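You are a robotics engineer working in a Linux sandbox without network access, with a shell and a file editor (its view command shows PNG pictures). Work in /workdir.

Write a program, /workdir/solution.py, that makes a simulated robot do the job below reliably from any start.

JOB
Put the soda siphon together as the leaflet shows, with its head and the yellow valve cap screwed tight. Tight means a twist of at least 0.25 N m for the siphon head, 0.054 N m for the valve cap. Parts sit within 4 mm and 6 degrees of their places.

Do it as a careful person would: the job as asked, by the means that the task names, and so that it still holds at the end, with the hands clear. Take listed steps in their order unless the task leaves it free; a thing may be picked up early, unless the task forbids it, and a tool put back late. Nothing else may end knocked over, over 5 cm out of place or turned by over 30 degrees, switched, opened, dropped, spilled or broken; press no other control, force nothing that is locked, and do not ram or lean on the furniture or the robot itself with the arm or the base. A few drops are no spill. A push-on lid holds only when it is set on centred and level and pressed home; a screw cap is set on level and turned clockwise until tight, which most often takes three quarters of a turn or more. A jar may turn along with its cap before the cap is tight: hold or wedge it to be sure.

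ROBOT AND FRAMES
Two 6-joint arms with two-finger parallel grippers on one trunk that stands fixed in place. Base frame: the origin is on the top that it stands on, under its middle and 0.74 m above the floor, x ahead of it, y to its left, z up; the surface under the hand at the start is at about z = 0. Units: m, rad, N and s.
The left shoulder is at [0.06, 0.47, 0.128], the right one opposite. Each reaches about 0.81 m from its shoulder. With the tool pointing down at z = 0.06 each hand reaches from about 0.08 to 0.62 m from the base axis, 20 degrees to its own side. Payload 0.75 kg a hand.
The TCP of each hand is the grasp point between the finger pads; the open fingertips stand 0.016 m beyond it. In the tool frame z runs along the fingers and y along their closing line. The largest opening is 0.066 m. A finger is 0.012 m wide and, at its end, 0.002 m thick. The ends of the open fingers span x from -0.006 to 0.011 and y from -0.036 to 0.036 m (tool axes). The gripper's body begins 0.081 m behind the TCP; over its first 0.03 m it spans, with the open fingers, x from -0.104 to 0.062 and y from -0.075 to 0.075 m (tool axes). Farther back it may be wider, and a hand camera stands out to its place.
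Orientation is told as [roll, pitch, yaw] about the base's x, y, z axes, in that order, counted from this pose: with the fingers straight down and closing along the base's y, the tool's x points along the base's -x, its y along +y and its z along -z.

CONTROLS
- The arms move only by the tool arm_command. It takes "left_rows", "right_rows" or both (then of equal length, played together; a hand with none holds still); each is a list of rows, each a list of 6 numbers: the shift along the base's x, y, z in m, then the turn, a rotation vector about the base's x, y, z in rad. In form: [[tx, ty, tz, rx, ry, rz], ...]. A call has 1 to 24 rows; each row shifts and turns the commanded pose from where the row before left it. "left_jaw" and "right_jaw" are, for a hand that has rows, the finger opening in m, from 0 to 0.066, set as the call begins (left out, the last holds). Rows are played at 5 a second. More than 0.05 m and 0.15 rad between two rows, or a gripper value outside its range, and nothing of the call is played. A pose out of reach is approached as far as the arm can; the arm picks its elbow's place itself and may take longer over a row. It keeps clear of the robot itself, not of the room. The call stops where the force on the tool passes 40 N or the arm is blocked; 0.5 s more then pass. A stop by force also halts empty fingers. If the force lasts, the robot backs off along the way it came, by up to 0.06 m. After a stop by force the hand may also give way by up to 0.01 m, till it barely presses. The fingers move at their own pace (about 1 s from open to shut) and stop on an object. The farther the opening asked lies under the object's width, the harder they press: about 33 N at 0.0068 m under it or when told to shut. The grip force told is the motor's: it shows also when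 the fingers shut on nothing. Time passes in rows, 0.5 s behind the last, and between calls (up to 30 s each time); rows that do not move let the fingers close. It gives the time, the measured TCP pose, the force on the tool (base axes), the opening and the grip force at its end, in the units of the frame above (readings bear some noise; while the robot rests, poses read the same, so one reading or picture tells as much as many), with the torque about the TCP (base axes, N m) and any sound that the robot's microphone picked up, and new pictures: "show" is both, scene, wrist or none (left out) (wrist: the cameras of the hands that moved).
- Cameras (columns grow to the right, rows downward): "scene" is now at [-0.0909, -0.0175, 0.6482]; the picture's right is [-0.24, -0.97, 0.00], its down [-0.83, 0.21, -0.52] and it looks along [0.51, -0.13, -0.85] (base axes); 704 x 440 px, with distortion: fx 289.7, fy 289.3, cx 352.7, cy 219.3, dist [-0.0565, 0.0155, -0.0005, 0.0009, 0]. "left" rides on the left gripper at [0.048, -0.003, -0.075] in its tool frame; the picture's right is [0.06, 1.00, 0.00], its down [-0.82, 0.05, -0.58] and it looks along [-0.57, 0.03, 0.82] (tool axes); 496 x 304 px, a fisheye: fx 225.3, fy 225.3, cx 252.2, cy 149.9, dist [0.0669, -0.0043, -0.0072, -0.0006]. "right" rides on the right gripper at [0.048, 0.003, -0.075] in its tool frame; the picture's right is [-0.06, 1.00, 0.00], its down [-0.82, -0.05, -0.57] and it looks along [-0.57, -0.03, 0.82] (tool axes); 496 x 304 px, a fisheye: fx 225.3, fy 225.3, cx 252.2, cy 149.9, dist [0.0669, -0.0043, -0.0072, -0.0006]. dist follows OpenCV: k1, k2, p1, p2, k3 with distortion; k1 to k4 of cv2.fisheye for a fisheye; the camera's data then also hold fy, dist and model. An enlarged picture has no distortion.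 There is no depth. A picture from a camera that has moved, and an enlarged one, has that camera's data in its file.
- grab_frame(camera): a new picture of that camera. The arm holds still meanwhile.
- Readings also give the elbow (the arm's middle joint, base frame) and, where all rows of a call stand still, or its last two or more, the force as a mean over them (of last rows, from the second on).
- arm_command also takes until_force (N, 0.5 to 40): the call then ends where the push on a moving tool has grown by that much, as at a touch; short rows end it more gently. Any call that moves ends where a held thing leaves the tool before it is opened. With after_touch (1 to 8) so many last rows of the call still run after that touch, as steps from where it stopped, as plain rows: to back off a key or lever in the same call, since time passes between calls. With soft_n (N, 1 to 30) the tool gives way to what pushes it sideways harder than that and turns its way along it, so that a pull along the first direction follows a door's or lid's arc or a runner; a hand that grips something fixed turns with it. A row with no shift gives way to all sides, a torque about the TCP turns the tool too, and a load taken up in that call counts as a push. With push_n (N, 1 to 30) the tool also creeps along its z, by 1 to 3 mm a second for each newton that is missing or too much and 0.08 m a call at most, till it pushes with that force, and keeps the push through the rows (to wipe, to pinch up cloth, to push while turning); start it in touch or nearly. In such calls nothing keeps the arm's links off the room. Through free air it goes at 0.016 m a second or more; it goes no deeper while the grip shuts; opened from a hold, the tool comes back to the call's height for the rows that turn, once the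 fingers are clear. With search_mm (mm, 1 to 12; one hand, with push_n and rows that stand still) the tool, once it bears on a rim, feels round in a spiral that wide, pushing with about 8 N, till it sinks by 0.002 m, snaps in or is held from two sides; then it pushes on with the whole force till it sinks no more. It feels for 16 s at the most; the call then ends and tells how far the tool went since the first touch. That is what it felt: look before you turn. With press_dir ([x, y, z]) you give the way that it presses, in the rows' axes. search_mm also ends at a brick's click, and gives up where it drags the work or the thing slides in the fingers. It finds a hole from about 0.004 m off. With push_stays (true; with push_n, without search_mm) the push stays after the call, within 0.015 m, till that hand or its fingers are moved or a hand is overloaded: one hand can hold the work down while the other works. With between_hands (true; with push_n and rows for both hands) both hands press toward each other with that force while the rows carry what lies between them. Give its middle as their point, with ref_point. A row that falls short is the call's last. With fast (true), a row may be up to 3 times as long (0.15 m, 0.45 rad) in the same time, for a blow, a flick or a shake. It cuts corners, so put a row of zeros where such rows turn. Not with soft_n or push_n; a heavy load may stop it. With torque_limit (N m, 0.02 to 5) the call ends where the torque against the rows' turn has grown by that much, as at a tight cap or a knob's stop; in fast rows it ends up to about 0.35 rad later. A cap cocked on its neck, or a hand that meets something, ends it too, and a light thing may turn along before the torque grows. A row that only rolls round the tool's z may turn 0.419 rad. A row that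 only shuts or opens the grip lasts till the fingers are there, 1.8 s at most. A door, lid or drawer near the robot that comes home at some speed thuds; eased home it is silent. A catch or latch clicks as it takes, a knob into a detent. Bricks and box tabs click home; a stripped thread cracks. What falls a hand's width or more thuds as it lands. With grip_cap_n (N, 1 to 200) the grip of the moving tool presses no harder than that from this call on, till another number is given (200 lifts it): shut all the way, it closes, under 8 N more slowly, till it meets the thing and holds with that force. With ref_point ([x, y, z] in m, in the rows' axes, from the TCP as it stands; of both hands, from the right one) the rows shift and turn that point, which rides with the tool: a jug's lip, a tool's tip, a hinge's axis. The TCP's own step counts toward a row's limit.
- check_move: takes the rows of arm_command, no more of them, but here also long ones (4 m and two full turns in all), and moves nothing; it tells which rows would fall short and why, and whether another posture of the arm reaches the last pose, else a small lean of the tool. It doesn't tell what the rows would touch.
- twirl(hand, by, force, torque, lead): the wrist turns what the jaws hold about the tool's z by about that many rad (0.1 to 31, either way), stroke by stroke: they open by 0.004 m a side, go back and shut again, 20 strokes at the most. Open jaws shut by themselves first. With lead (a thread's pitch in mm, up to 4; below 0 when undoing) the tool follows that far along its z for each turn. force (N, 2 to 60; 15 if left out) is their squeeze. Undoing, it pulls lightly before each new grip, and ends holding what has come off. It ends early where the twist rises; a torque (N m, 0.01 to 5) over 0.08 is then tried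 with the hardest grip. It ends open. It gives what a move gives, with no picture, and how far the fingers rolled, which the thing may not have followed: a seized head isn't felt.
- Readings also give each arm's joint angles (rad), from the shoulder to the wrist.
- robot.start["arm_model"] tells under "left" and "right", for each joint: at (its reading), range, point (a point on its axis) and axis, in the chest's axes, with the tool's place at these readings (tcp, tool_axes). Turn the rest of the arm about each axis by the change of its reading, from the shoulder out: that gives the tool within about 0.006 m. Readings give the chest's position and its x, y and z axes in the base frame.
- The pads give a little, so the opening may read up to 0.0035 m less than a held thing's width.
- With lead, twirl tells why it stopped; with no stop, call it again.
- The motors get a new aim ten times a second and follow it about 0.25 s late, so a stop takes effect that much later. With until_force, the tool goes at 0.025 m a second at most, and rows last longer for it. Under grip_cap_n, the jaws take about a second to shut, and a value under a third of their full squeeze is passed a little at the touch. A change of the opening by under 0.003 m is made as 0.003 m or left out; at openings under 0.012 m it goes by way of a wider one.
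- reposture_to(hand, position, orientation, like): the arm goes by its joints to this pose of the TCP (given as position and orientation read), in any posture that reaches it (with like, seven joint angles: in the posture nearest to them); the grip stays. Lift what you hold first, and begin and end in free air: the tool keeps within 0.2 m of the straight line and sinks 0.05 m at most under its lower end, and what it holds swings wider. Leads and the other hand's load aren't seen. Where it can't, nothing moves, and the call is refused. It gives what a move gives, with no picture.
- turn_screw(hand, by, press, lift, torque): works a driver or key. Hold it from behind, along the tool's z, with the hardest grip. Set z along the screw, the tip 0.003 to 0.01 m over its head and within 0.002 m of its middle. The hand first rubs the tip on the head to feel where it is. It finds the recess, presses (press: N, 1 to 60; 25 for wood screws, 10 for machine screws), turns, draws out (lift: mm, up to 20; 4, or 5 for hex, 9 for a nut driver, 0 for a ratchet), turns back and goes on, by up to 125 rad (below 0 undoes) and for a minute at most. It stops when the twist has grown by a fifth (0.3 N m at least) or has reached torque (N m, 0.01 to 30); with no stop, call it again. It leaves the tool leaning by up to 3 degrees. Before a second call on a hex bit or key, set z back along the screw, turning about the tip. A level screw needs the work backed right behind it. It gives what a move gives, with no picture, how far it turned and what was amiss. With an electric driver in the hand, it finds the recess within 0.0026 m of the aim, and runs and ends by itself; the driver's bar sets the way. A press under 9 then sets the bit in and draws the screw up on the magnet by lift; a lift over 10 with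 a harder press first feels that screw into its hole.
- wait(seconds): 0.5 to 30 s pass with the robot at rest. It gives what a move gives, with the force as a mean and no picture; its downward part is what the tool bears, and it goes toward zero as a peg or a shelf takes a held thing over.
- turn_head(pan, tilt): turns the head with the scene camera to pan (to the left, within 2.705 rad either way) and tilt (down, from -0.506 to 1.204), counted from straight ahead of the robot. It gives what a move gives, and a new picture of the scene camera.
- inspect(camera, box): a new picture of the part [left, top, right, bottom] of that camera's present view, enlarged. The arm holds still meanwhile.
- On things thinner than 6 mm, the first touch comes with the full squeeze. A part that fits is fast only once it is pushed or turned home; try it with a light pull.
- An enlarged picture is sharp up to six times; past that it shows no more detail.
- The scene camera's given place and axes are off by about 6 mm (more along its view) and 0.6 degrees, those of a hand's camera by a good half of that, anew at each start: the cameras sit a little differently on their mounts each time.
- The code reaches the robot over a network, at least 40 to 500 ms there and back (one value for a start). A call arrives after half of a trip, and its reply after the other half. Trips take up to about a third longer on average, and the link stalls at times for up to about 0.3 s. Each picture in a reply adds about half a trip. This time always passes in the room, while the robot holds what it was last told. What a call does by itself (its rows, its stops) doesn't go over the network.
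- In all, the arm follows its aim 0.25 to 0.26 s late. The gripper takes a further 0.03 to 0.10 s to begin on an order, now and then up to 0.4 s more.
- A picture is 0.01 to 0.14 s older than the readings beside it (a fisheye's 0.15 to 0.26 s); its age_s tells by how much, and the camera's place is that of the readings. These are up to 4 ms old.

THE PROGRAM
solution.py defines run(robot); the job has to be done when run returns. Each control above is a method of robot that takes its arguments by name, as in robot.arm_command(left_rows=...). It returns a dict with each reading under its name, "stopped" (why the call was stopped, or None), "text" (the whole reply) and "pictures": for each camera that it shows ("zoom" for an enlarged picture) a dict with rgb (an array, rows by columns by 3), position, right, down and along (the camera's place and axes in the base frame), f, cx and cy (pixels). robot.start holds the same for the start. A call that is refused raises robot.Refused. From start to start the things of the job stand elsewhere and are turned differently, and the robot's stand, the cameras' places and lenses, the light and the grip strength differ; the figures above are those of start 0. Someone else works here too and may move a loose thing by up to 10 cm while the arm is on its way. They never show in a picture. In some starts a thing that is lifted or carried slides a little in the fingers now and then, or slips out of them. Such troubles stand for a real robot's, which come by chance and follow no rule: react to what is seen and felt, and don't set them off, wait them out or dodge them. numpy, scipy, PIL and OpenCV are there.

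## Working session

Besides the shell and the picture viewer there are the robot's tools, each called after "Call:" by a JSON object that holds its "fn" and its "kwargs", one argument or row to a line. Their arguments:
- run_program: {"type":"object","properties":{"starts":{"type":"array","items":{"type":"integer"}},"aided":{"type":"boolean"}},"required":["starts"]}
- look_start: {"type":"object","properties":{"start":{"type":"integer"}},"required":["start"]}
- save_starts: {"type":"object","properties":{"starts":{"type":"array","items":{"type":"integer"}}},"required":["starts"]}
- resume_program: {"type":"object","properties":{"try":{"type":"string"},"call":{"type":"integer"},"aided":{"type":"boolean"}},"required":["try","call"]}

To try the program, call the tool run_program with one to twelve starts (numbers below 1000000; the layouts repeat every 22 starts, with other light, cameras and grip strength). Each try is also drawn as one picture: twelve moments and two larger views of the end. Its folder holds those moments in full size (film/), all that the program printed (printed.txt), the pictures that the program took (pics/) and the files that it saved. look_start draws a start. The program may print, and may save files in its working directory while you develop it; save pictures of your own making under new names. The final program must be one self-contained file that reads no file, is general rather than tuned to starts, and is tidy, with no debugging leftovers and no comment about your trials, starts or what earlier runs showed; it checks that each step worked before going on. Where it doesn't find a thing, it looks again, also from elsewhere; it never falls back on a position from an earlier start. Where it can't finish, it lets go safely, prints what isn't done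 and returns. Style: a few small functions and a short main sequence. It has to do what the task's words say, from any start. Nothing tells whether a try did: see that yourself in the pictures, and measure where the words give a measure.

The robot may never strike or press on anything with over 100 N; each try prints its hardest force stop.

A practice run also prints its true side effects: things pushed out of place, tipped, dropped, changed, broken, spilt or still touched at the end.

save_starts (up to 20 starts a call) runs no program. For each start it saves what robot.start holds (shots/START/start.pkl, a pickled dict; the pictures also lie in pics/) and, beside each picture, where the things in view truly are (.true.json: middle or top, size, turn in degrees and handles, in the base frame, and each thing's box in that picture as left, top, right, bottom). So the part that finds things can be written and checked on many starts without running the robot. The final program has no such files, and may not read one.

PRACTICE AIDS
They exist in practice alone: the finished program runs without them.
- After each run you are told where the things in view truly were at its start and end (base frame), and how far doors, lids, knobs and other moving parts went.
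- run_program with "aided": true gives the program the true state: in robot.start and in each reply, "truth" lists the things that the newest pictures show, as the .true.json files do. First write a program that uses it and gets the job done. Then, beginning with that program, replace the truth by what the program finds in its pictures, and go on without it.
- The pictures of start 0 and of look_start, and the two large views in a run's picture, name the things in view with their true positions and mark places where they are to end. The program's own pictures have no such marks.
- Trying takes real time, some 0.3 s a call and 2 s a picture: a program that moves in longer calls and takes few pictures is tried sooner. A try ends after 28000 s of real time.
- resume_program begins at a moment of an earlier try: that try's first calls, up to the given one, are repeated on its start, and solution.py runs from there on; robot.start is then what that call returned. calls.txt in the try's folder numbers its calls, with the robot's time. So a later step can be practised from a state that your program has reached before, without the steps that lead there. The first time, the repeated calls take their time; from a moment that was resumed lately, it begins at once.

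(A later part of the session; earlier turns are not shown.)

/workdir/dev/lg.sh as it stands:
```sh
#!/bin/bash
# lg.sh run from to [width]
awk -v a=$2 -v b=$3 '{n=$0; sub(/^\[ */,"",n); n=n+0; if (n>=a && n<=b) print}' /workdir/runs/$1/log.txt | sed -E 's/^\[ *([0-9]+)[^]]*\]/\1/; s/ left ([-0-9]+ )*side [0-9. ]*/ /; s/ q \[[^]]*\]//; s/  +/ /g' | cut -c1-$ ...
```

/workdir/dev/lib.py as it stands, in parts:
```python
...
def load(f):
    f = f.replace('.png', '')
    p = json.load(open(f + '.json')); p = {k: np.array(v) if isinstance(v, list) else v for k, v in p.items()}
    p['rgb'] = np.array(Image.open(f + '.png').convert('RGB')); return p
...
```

```bash
cd /workdir; for r in 404 405 406 407; do echo == $r; grep "FORCED\|SETBACK\|grip " runs/029_start$r/log.txt | sed -E 's/^\[ *([0-9]+)[^]]*\]/\1/' | cut -c1-100 | head -24; done; cat > /tmp/drops.py <<'E'
import pickle,sys,numpy as np
np.set_printoptions(precision=0,suppress=True,linewidth=200)
for run in sys.argv[1:]:
    L=pickle.load(open(f'/workdir/runs/{run}/log.pkl','rb'))
    for l in open(f'/workdir/runs/{run}/log.txt'):
        if 'FORCED' in l:
            n=int(l[1:].split()[0]); 
            for i in range(n-4,n-1):
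                nm,k,r=L[i]
                for s in('left','right'):
                    if s+'_rows' in k: print(run,i+1,len(k[s+'_rows']),'rows last',np.array(k[s+'_rows'][-1][:3])*1e3,'pos',np.array(r[s+'_position'])*1e3,k.get(s+'_jaw',''))
E
python3 /tmp/drops.py 029_start404 029_start406 028_start401
```

```text
== 404
29 grip siphon head r2@-0.0 up [0. 0. 1.]
66 FORCED DROP siphon head [  12. -210.  138.]
66 SETBACK forced drop
239 SETBACK the siphon head is nowhere to be seen
406 SETBACK the siphon head is nowhere to be seen
== 405
29 grip siphon head r2@0.0 up [0. 0. 1.]
71 FORCED DROP siphon head [ 105. -269.   62.]
71 SETBACK forced drop
100 grip siphon head r10@-1.4 up [ 0.33  0.92 -0.21]
107 SETBACK the siphon head is not where it was seen
137 grip siphon head r11@-1.2 up [ 0.33  0.92 -0.21]
183 FORCED DROP siphon head [ 178. -300.  114.]
183 SETBACK forced drop
213 grip siphon head r35M10 up [ 0.07 -0.98 -0.21]
270 SETBACK the siphon head has to be taken anew
297 grip siphon head l1@1.4 up [ 0.07 -0.98 -0.21]
404 grip siphon head r2@-0.0 up [0. 0. 1.]
548 grip valve cap r9@0.0 up [0. 0. 1.]
594 FORCED DROP valve cap [  47. -285.   48.]
594 SETBACK forced drop
609 grip valve cap r24M9 up [-0.  0. -1.]
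649 FORCED DROP valve cap [ -15. -219.   69.]
649 SETBACK forced drop
674 grip valve cap r6@-1.4 up [-1.  0.  0.]
756 grip valve cap r5@0.0 up [0. 0. 1.]
== 406
32 grip siphon head r2@-0.0 up [0. 0. 1.]
78 FORCED DROP siphon head [  17. -181.  157.]
78 SETBACK forced drop
251 SETBACK the siphon head is nowhere to be seen
310 grip siphon head l19M22 up [0. 0. 1.]
317 SETBACK the siphon head is not where it was seen
495 SETBACK the siphon head is nowhere to be seen
== 407
36 grip siphon head r2@0.0 up [0. 0. 1.]
92 FORCED DROP siphon head [ 103. -222.   51.]
92 SETBACK forced drop
119 grip siphon head r0@1.2 up [ 0.33 -0.92 -0.21]
159 SETBACK the right arm was stopped (stopped in row 7 (right hand): the held thing left the tool; 
186 grip siphon head r0@1.2 up [ 0.33 -0.92 -0.21]
295 grip siphon head r2@0.0 up [0. 0. 1.]
473 SETBACK the siphon head is not seen in its place
500 grip siphon head r3@0.0 up [0. 0. 1.]
591 grip valve cap r4@0.0 up [0. 0. 1.]
630 FORCED DROP valve cap [  90. -232.   62.]
630 SETBACK forced drop
646 grip valve cap r4@-0.0 up [0. 0. 1.]
696 grip valve cap r4@-0.0 up [0. 0. 1.]
737 FORCED DROP valve cap [ 137. -235.   80.]
737 SETBACK forced drop
752 grip valve cap r24M9 up [-0.  0. -1.]
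826 grip valve cap r24M9 up [-0.  0. -1.]
887 SETBACK the valve cap has to be taken anew
912 grip valve cap r4@-1.2 up [-1.  0.  0.]
1043 grip valve cap r24@0.0 up [0. 0. 1.]
029_start404 64 17 rows last [ 1.  8. 15.] pos [  12. -220.  122.] 
029_start404 65 2 rows last [ 3. 10. 18.] pos [  15. -202.  158.] 0.061399999999999996
029_start406 76 19 rows last [ 2. 13. 21.] pos [  14. -197.  137.] 
029_start406 77 2 rows last [ 4. 12. 22.] pos [  21. -170.  178.] 0.06129999999999999
028_start401 387 24 rows last [ 5. 12. 16.] pos [  48. -161.  176.] 
028_start401 388 3 rows last [ 9.  9. 16.] pos [  71. -129.  225.] 0.06129999999999999
```

```bash
cd /workdir; dev/lg.sh 029_start405 95 137 250 | cut -c1-250 | grep -v "^[0-9]* locate" | head -14; grep "locate" runs/029_start405/log.txt | sed -n '7,12p' | grep -o "(array.*" ; echo; dev/lg.sh 029_start406 300 317 2000 | grep -o "l.hea [4-9][0-9]/[0-9]*\|(array.*"; echo; dev/lg.sh 029_start407 440 500 330 | grep -v "roll\|locate" | head -24
```

```text
96 see AFRESH, s.sle 80/200 d0.2/28 | [ 83.5 269.1 33.5] tilt [ 0. -0.]
98 see AFRESH, s.rin 88/153 d0.9/28 | [ 68.5 200.8 35. ] tilt [0. 0.]
100 see AFRESH, s.cap 89/78 d6.6/28 | [ -91.8 -212.7 9. ] tilt [ 0. -0.]
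100 grip siphon head r10@-1.4 up [ 0.33 0.92 -0.21]
101 right jaws 0.066 {} -> 0.0656 0.1
103 right move by [ -24. 105. -221.] to [ 196. -345. 110.] err [-0.4 -1.4 0.3] [-0.4 -0.1 0.1] w 0.0656
105 see r.hea 13/450 d8.1/25, r.hea 13/450 d8.1/25 | [ 43.4 -229.3 23.4] tilt [-45.2 -91. ] off[-0.6 0.4 0.1 -2.6 -0. 1.1]
107 see AFRESH, r.hea 12/432 d8.2/28, r.hea 12/432 d8.2/28 | [ 43.4 -229.3 23.1] tilt [-45.5 -91.3] off[-0.6 0.4 0.1 -2.6 -0. 1.1]
107 SETBACK the siphon head is not where it was seen
110 right move by [ 25. -103. 220.] to [ 220. -450. 330.] err [ 0.7 1.9 -0.7] [ 0.2 0.2 -0.3] w 0.0656
112 see AFRESH, s.bot 87/266 d2.2/28 | [ 0.1 0. 111. ] tilt [-0. 0.]
114 see AFRESH, s.tub 84/164 d2.9/28 | [ 53. 132.8 108. ] tilt [ 0. -0.]
116 see AFRESH, s.hea 7/381 d7.2/28, s.hea 7/381 d7.2/28 | [ 43.2 -229.1 23.1] tilt [-45.5 -91.3]
133 see AFRESH, s.sle 81/199 d0.7/28 | [ 83.5 269.3 33.5] tilt [ 0. -0.]
(array([ 214., -339.,   23.]), -211) None
(array([ 221., -280.,   23.]), -200) None
(array([ 270., -295.,   24.]), -192) None
(array([ 90., 189.,  23.]), -75) None
(array([  55., -223.,    9.]), -270) None
(array([  -9., -143.,   10.]), -5) None

l.hea 51/47
(array([303., 112., 35.]), -5) None

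440 !! arm_command stopped in row 3 (right hand): the torque grew by the amount asked; the commanded pose is now the measured one ['stopped in row 3 (right hand): the torque grew by the amount asked; the commanded pose is now the measured one']
461 pull q6 1.136 [0.1, 0.37, 0.49, 0.5, 0.08, 0.23, 0.1, 0.15, 0.18, 0.26, 0.27, 0.34, 0.42, 0.49, 0.35, 0.36, 0.41, 0.1, 0.4, 0.55, 0.7] True
461 q6 1.136 T 0.7 LT -0.43 Fz 7.5 z 205.5 w 0.0321 None
462 right jaws 0.05109999999999999 {} -> 0.0513 0.3
463 right move by [ 1. 0. 66.] to [187. -66. 302.] err [-0.1 0.5 -1.8] [-0.2 0.1 1.5] w 0.0511
464 left jaws 0.0561 {} -> 0.0563 0.1
465 left move by [46. 53. 14.] to [240. -10. 201.] err [-4.1 -0.9 -2.9] [ 0.1 -0.1 -0.9] w 0.0563
469 see l.hea 32/322 d12.5/22, r.hea 28/385 d12.2/23, s.hea 36/358 d12.8/18, l.bot 68/111 d11.0/21, s.bot 81/81 d15.6/16, l.hea 33/334 d3.3/9, r.hea 31/383 d2.9/16, s.hea 41/358 d1.6/8, r.bot 46/24 d3.1/14 | [ 0.2 -0.1 241. ] tilt [0. 0.] off[ 0.3 -0.5 0.3 0.2 -0.8 4.1]
473 see AFRESH, l.hea 32/313 d4.0/28, r.hea 29/371 d1.5/28, s.hea 38/359 d0.6/28, l.bot 82/112 d2.2/28, r.bot 26/19 d0.9/28, s.bot 84/70 d4.1/27, l.hea 30/315 d2.1/13, r.hea 29/370 d1.8/27, s.hea 44/356 d1.7/14, r.bot 22/25 d2.8/24 | [ -0.2 -0.1 241. ] tilt [ 0. -0.] off[ 0.1 -0.3 0.3 -0.1 -0.9 4.1]
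473 SETBACK the siphon head is not seen in its place
476 left move by [ 35. 460. 71.] to [270. 450. 270.] err [-0.5 -0.8 -5.5] [0.2 1. 0.5] w 0.0563
479 right move by [ 34. -385. 29.] to [ 220. -450. 330.] err [ 1. 2.5 -3.5] [0.4 0.6 0.2] w 0.0511
481 see AFRESH, s.hea 52/226 d1.6/28, s.bot 84/148 d1.5/13 | [ -0.4 -0.1 242.1] tilt [-0. -0.2]
483 left jaws 0.066 {} -> 0.066 0.0
485 left move by [ 15. -434. 14.] to [285. 15. 280.] err [0.6 0.4 4. ] [ 0.7 -0.8 0.2] w 0.066
487 see l.hea 72/246 d2.3/21, l.bot 86/122 d1.1/7 | [ 0.3 0.7 241.9] tilt [-0.1 0.1] off[ 0.1 -0.3 0.4 -0.3 -1. 4. ]
490 see l.hea 75/346 d0.5/5, s.hea 82/483 d1.9/6, l.bot 85/139 d0.4/4, s.bot 79/66 d0.7/5 | [ -0.2 0.1 241.6] tilt [ 0.2 -0. ] off[ 0. -0.5 0.6 -0.3 -1.2 4.2]
492 left move by [-15. 435. -15.] to [270. 450. 270.] err [ 0.8 -0.7 -3.8] [-0.1 1.2 0.1] w 0.066
494 see AFRESH, s.tub 72/178 d0.9/27 | [-111.5 160.6 108. ] tilt [ 0. -0.]
496 see AFRESH, s.sle 76/201 d0.7/28 | [-114.1 300.8 33.5] tilt [ 0. -0.]
498 see AFRESH, s.rin 94/170 d0.5/28 | [-112.6 230.7 35. ] tilt [ 0. -0.]
500 see AFRESH, s.cap 89/75 d6.9/28 | [-178.7 -140.3 9. ] tilt [ 0. -0.]
500 grip siphon head r3@0.0 up [0. 0. 1.]
```

```bash
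cd /workdir; dev/lg.sh 029_start407 280 440 230 | grep -v "!! arm_command" | cut -c1-230 | awk 'NR<16 || /q6|jaws 0.0 |pull/' | cut -c1-200; python3 - <<'E'
import pickle,numpy as np
L=pickle.load(open('/workdir/runs/029_start407/log.pkl','rb'))
for i in range(436,462):
    r=L[i][2]; print(i+1,r['right_position'],r['right_grip_width'],r['right_wrist_torque'][2],r['right_force'],round(r['right_joint angles'][6],2),r['left_position'][:2])
E
```

```text
280 see l.hea 64/323 d0.4/7, r.hea 74/254 d0.0/3, s.hea 81/333 d0.5/7, l.bot 97/61 d0.3/3, r.bot 88/118 d0.3/3 | [ -0.3 -0. 260.8] tilt [ 0.1 -0.4] off[ 0.2 -0.3 0.1 0. -1.2 3.7]
287 right glide by [ -0.1 -0.2 -12.8] err [ 0.2 -0.1 2.9] [ 0.5 -0.7 0.8] F [-0.2, -1.1, -2.2] w 0.0478
291 see l.hea 63/331 d0.3/6, r.hea 71/262 d0.4/3, s.hea 81/343 d0.4/7, l.bot 56/24 d0.3/3, r.bot 91/42 d0.6/3 | [ 0. -0. 250.7] tilt [ 0.1 -0.4] off[ 0.2 -0.3 0.1 0.1 -1.3 3.7]
292 right jaws 0.066 {} -> 0.0659 0.0
293 right move by [-46. -14. 24.] to [138. -84. 266.] err [0.5 0.9 1.3] [ 0.2 -0.1 0.2] w 0.0659
295 left move by [ 13. 409. -13.] to [270. 450. 270.] err [ 0.3 -0.7 -2.7] [-0. 1.1 -0.2] w 0.066
295 grip siphon head r2@0.0 up [0. 0. 1.]
296 right jaws 0.066 {} -> 0.0659 0.0
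299 right move by [57. 17. 51.] to [195. -66. 319.] err [ 0. -0.1 2. ] [-0.6 -0.3 -0.2] w 0.0659
301 see r.hea 72/428 d3.8/14 | [ -0.3 0.8 251.3] tilt [-0.2 -0.5] off[-1.9 -0.3 -0.4 3.8 1. 0.3]
308 right glide by [ -0.4 2.2 -47.9] err [ 0. -0.7 1.6] [-0.6 0.2 0.2] F [1.1, 5.6, 1.7] w 0.0659
310 see r.hea 82/405 d0.4/8 | [ -0.3 0.7 251.2] tilt [-0.1 -0.5] off[-1.9 -0.3 -0.5 3.8 1. 0.3]
319 right glide by [ 0. 0.1 -31.7] err [ 0.5 -0.1 -0.5] [-0.4 0.2 0.1] F [2.3, 5.7, 2.8] w 0.0659
321 see r.hea 70/332 d0.4/7 | [ -0.2 0.6 251.2] tilt [-0. -0.4] off[-1.9 -0.3 -0.5 3.8 1. 0.3]
321 right glide by [-0.4 -0.1 0.5] err [ 0.4 0.1 -0.5] [-0.4 0.1 0. ] left side F [2.4, 6.9, 2.5] w 0.0659
322 right jaws 0.0 {'grip_cap_n': 200} -> 0.0494 28.4
353 left jaws 0.0 {'grip_cap_n': 200} -> 0.0371 28.7
354 roll 0.06 q6 2.785 lag 0.015 T 0.04 True
354 q6 2.785 T 0.04 LT 0.01 Fz -0.3 z 215.5 w 0.0494 None
358 roll -3.58 q6 -0.800 lag -0.002 T 0.0 True
363 right jaws 0.0 {'grip_cap_n': 200} -> 0.0493 28.7
364 roll 1.90 q6 1.090 lag 0.009 T 0.05 True
365 roll 1.70 q6 2.790 lag 0.010 T 0.06 True
365 q6 2.790 T 0.06 LT -0.1 Fz 0.4 z 214.1 w 0.0484 None
369 roll -5.59 q6 -2.799 lag -0.000 T -0.01 True
377 right jaws 0.0 {'grip_cap_n': 200} -> 0.0482 29.0
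378 roll 1.90 q6 -0.907 lag 0.017 T 0.07 True
379 roll 1.90 q6 0.995 lag 0.015 T 0.06 True
380 roll 1.79 q6 2.787 lag 0.013 T 0.09 True
380 q6 2.787 T 0.09 LT -0.07 Fz 4.2 z 211.8 w 0.0481 None
384 roll -3.87 q6 -1.084 lag -0.003 T -0.03 True
389 right jaws 0.0 {'grip_cap_n': 200} -> 0.0489 28.4
390 roll 1.90 q6 0.815 lag 0.004 T 0.09 True
391 roll 1.90 q6 2.710 lag 0.009 T 0.07 True
392 roll 0.08 q6 2.790 lag 0.010 T 0.1 True
392 q6 2.790 T 0.1 LT -0.13 Fz -5.4 z 210.3 w 0.0482 None
396 roll -5.59 q6 -2.794 lag -0.005 T -0.07 True
401 right jaws 0.0 {'grip_cap_n': 200} -> 0.0485 29.5
402 roll 1.90 q6 -0.905 lag 0.006 T 0.09 True
403 roll 1.90 q6 0.992 lag 0.009 T 0.08 True
404 roll 1.80 q6 2.786 lag 0.014 T 0.08 True
404 q6 2.786 T 0.08 LT -0.12 Fz 0.3 z 208.1 w 0.0482 None
408 roll -3.87 q6 -1.080 lag -0.001 T -0.01 True
414 right jaws 0.0 {'grip_cap_n': 200} -> 0.0488 29.1
415 roll 1.90 q6 -0.058 lag 0.000 T -0.21 False
439 pull q6 0.516 [-0.02, 0.25, 0.26, 0.27, 0.3, 0.31, 0.33, 0.36, 0.38, 0.38, 0.36, 0.38, 0.35, 0.42, 0.37, 0.08, 0.09, 0.16, 0.17, 0.25, 0.31, 0.31, 0.35, 0.37] False
440 roll 1.90 q6 0.671 lag 0.000 T -0.17 False
437 [0.192, -0.0628, 0.2288] 0.0478 0.31 [-0.7, 0.5, 0.7] 0.47 [0.1916, -0.0623]
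438 [0.192, -0.0628, 0.2288] 0.0478 0.35 [0.0, 2.2, -0.3] 0.49 [0.1915, -0.0624]
439 [0.1921, -0.0627, 0.2288] 0.0478 0.37 [-0.8, 1.1, 0.0] 0.51 [0.1915, -0.0624]
440 [0.1911, -0.0627, 0.2291] 0.0482 -0.17 [-1.6, -1.6, 1.4] 0.67 [0.1921, -0.062]
441 [0.1911, -0.0627, 0.2291] 0.0481 0.1 [1.9, 3.6, 6.5] 0.67 [0.1921, -0.062]
442 [0.1911, -0.0627, 0.2291] 0.0481 0.37 [1.3, 3.0, 5.9] 0.67 [0.192, -0.0621]
443 [0.1906, -0.0626, 0.2291] 0.0482 0.49 [0.5, -1.2, 2.8] 0.69 [0.1918, -0.0619]
444 [0.1904, -0.0627, 0.2291] 0.0482 0.5 [-0.5, -0.9, 1.6] 0.71 [0.1919, -0.0618]
445 [0.1895, -0.0628, 0.2289] 0.0476 0.08 [-1.8, -1.0, 2.2] 0.76 [0.1924, -0.0616]
446 [0.1892, -0.0628, 0.2289] 0.0475 0.23 [-1.3, -0.2, 2.1] 0.78 [0.1925, -0.0616]
447 [0.1888, -0.0627, 0.2291] 0.0471 0.1 [-1.6, -0.7, 1.4] 0.82 [0.1928, -0.0611]
448 [0.1883, -0.0626, 0.2291] 0.0465 0.15 [-1.1, 4.0, 9.3] 0.84 [0.1929, -0.061]
449 [0.188, -0.0627, 0.229] 0.0464 0.18 [-2.2, -1.2, 1.8] 0.86 [0.193, -0.061]
450 [0.1876, -0.0627, 0.229] 0.0461 0.26 [-3.3, -2.2, 0.2] 0.88 [0.1931, -0.061]
451 [0.1875, -0.0626, 0.2291] 0.046 0.27 [-2.8, -2.2, 0.9] 0.9 [0.1935, -0.061]
452 [0.187, -0.0626, 0.229] 0.0459 0.34 [-1.2, 2.5, 4.6] 0.93 [0.1937, -0.061]
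453 [0.1867, -0.0625, 0.2291] 0.0458 0.42 [-2.7, -2.6, 1.1] 0.95 [0.194, -0.0609]
454 [0.1865, -0.0625, 0.2291] 0.0458 0.49 [-3.2, -2.5, 0.7] 0.97 [0.1942, -0.0612]
455 [0.1859, -0.0626, 0.2294] 0.045 0.35 [-3.9, -2.6, 1.6] 1.01 [0.1947, -0.0611]
456 [0.1855, -0.0625, 0.2294] 0.0449 0.36 [-4.2, 1.3, 3.5] 1.03 [0.1947, -0.061]
457 [0.1849, -0.0621, 0.2295] 0.0446 0.41 [-3.3, 1.5, 3.0] 1.05 [0.1948, -0.0609]
458 [0.1811, -0.0623, 0.2309] 0.0331 0.1 [-8.7, -3.1, 3.2] 1.1 [0.1996, -0.0604]
459 [0.1809, -0.0623, 0.2311] 0.0324 0.4 [-7.1, -4.0, -0.3] 1.11 [0.2001, -0.0604]
460 [0.1808, -0.062, 0.2311] 0.0321 0.55 [-7.2, -4.8, -0.3] 1.12 [0.2003, -0.0603]
461 [0.1806, -0.0615, 0.231] 0.0321 0.7 [-6.5, -0.6, 7.5] 1.13 [0.2002, -0.0601]
462 [0.1866, -0.0627, 0.2311] 0.0513 0.07 [-3.6, 0.0, 0.1] 1.18 [0.1941, -0.0613]
```

```bash
cd /workdir && ls && wc -l src/*.py && cat build.sh && cat src/a_geom.py
```

```text
__pycache__
build.sh
dev
ev
mont.py
pics
runs
shots
solution.py
src
src_016
src_019
src_021
src_022
src_026
src_026pre
src_027
src_028
start0
v
  179 src/a_geom.py
  226 src/b_vision.py
  210 src/c_arm.py
  390 src/d_cell.py
  159 src/debug.py
  497 src/e_job.py
    3 src/t1.py
   20 src/t2.py
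   18 src/t3.py
 1702 total
#!/bin/bash
# build.sh main-part [debug...] -> solution.py
cd /workdir; cat src/a_geom.py src/b_vision.py src/c_arm.py src/d_cell.py "$@" > solution.py; python3 -m py_compile solution.py && wc -l solution.py
"""Puts a soda siphon together: neck sleeve, sealing ring, riser tube, siphon head, valve cap.

The left hand stacks the three loose parts into the bottle and then holds its neck, while the right hand screws on
the head and the cap. Every pose comes from fitting the outline of a part to the edges in enlarged pictures.
"""
from collections import namedtuple
from copy import copy
from itertools import product

import cv2
import numpy as np
from scipy.linalg import block_diag
from scipy.spatial import ConvexHull
from scipy.spatial.distance import cdist
from scipy.spatial.transform import Rotation

X, Y, Z = np.eye(3)
DOWN = np.diag([-1., 1., -1.])
MM = 1e-3
RAY = np.r_[0.6:12:0.7, 12:60:1.5, 60:250:3]*MM


class Setback(Exception):
    """A step did not work out."""


# ---------------------------------------------------------------- geometry

def norm(v):
    return np.linalg.norm(v, axis=-1)


def unit(v):
    return v/np.maximum(norm(v), 1e-12)[..., None]


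def rotation(vector):
    return cv2.Rodrigues(np.array(vector, float))[0]


def arc(a, b):
    """The shortest turn, as a rotation vector, from direction a to direction b."""
    return unit(np.cross(a, b))*np.arctan2(norm(np.cross(a, b)), a @ b)


def spread(shift, turn):
    return np.diag(np.r_[np.ones(3)*shift, np.ones(3)*turn]**2)


class Pose:
    """A rigid placement: rotation matrix R and position p."""

    def __init__(self, R=np.eye(3), p=np.zeros(3)):
        self.R, self.p, self.z = np.array(R, float), np.array(p, float), np.array(R, float)[:, 2]

    def __call__(self, points):
        return np.asarray(points) @ self.R.T + self.p

    def __matmul__(self, other):
        return Pose(self.R @ other.R, self(other.p))

    def __sub__(self, other):
        return np.r_[self.p - other.p, Rotation.from_matrix(self.R @ other.R.T).as_rotvec()]

    def inv(self):
        return Pose(self.R.T, -self.p @ self.R)

    def moved(self, shift=0., turn=(0, 0, 0)):
        return Pose(rotation(turn) @ self.R, self.p + shift)


def tool_axes(azimuth, tilt):
    """The tool pointing down, raised by tilt toward that azimuth."""
    return rotation(azimuth*Z) @ rotation(-tilt*Y) @ DOWN


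class Shape:
    """A turned outline of (radius, height, marks), in mm, and the bars that stand out from it. A bar is the solid
    around some rods (start, end, radius); a rod without a radius is a mere edge.

    Mark c: a circle shows at that corner. Mark o: it shows only where the surface turns away from the eye.
    Mark s: the stretch that follows shows in silhouette."""

    def __init__(self, outline=(), bars=()):
        self.rods = [(np.multiply(start, MM), np.multiply(end, MM), radius*MM) for bar in bars for start, end, radius in bar]
        self.solids = [Hull([end + (radius - 0.15)*rotation(turn*unit(np.subtract(*ends))) @ Y for *ends, radius in bar
                             for end in ends for turn in np.arange(8)*np.pi/4]) for bar in bars if bar[0][2]]
        self.corners = np.array([corner[:2] for corner in outline]).reshape(-1, 2)*MM
        self.marks = [corner[2:] and corner[2] for corner in outline]
        self.radius, self.height = self.corners.max(0, initial=0)
        self.round, self.section = not bars, np.zeros((2500, 250), np.uint8)
        if outline:
            cv2.fillPoly(self.section, [np.int32((self.corners + [0, 0.25])*5e3*16)], 1, shift=4)
            self.section = cv2.erode(self.section, np.ones((3, 3)))

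    def hides(self, points, eye):
        """Which of the points lie behind the shape, seen from eye."""
        ways, far = unit(eye - points), norm(eye - points)
        hidden = np.any([far < 0, *(solid.hides(points, eye) for solid in self.solids)], axis=0)
        nearest = -(points*ways)[:, :2].sum(1)/np.maximum(norm(ways[:, :2])**2, 1e-9)
        near = np.flatnonzero(norm((points + ways*np.clip(nearest, 0, far)[:, None])[:, :2]) < self.radius)
        x, y, z = (points[near, None] + ways[near, None]*np.minimum(RAY, far[near, None])[..., None]).T
        cells = np.int32(np.clip([(z + 0.25)*5e3 + .5, np.hypot(x, y)*5e3 + .5], 0, [[[2499]], [[249]]]))
        hidden[near] |= self.section[cells[0], cells[1]].any(0)
        return hidden

    def contour(self, eye, gap):
        """Points, about gap apart, and tangents of the edges that show from eye."""
        bearing, far = np.arctan2(eye[1], eye[0]), np.hypot(eye[0], eye[1])
        points, tangents = [], []
        lines = [[start, end] + side*unit(np.cross(end - start, eye - start)) for start, end, radius in self.rods
                 for side in {radius, -radius}]
        for (r0, z0), (r, z), (r2, z2), marks in zip(self.corners, self.corners[1:], self.corners[2:], self.marks[1:]):
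            if 'c' in marks or 'o' in marks:
                a = np.linspace(0, 2*np.pi, int(np.clip(2*np.pi*r/gap, 12, 200)), endpoint=False) + bearing
                out, up = far*np.cos(a - bearing) - r, eye[2] - z
                a = a[((z - z0)*out - (r - r0)*up > 0) != ((z2 - z)*out - (r2 - r)*up > 0)] if 'o' in marks else a
                points.append(np.c_[r*np.cos(a), r*np.sin(a), z + 0*a])
                tangents.append(np.c_[-np.sin(a), np.cos(a), 0*a])
            if 's' in marks and abs(cosine := (r - (r2 - r)*(z - eye[2])/(z2 - z))/far) < 0.98:
                for a in bearing + np.arccos(cosine)*np.array([-1, 1]):
                    lines.append(np.array([[r*np.cos(a), r*np.sin(a), z], [r2*np.cos(a), r2*np.sin(a), z2]]))
        for start, end in lines:
            n = int(np.clip(norm(np.cross(unit(eye - start), end - start))/gap, 1, 120))
            points.append(start + np.outer((np.arange(n) + .5)/n, end - start))
            tangents.append(np.tile(unit(end - start), (n, 1)))
        return np.vstack(points), np.vstack(tangents)


class Hull:
    """The convex solid around points given in mm; it only hides things."""

    def __init__(self, points):
        self.faces = ConvexHull(np.array(points)*MM).equations

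    def hides(self, points, eye):
        start, end = (np.atleast_2d(p) @ self.faces[:, :3].T + self.faces[:, 3] for p in (points, eye))
        crossing = start/(start - end + 1e-15)
        enters, leaves = np.where(start > end, crossing, 0).max(1), np.where(start > end, 1, crossing).min(1)
        return np.maximum(enters, 0) < np.minimum(leaves, 1)


class Body:
    """A shape at a pose. What lies under the height `sunk` of its frame is out of sight; `squash` deforms it."""

    sunk, squash, bystanders, mates, whole = -1., np.eye(3), (), (), False

    def __init__(self, shape, pose):
        self.shape, self.pose = shape, pose

    def at(self, pose):
        twin = copy(self)
        twin.pose = pose
        return twin

    def amid(self, bystanders, mates):
        """A twin that these bodies may hide; the mates go along wherever it is tried."""
        twin = copy(self)
        twin.bystanders, twin.mates = bystanders, [mate.at(self.pose.inv() @ mate.pose) for mate in mates]
        return twin

    def is_built_in(self):
        return False

    def contour(self, eye, gap):
        """Its contour; as a whole, along with those of the mates that it is built together with."""
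        bodies = self.at(Pose()), *(mate for mate in self.mates if self.whole and mate.is_built_in())
        contours = [(body.pose, *body.shape.contour(body.pose.inv()(eye), gap)) for body in bodies]
        return np.hstack([(pose(points), tangents @ pose.R.T) for pose, points, tangents in contours])

    def blockers(self):
        return [self, *self.bystanders, *(mate.at(self.pose @ mate.pose) for mate in self.mates)]

    def play(self, shift, lean, spin):
        """The covariance of its pose. A round body's spin does not show, so that is held fast."""
        covariance, axis = spread(shift, lean), np.r_[0, 0, 0, self.pose.z]
        return covariance + ((1e-3 if self.shape.round else spin)**2 - lean**2)*np.outer(axis, axis)
```

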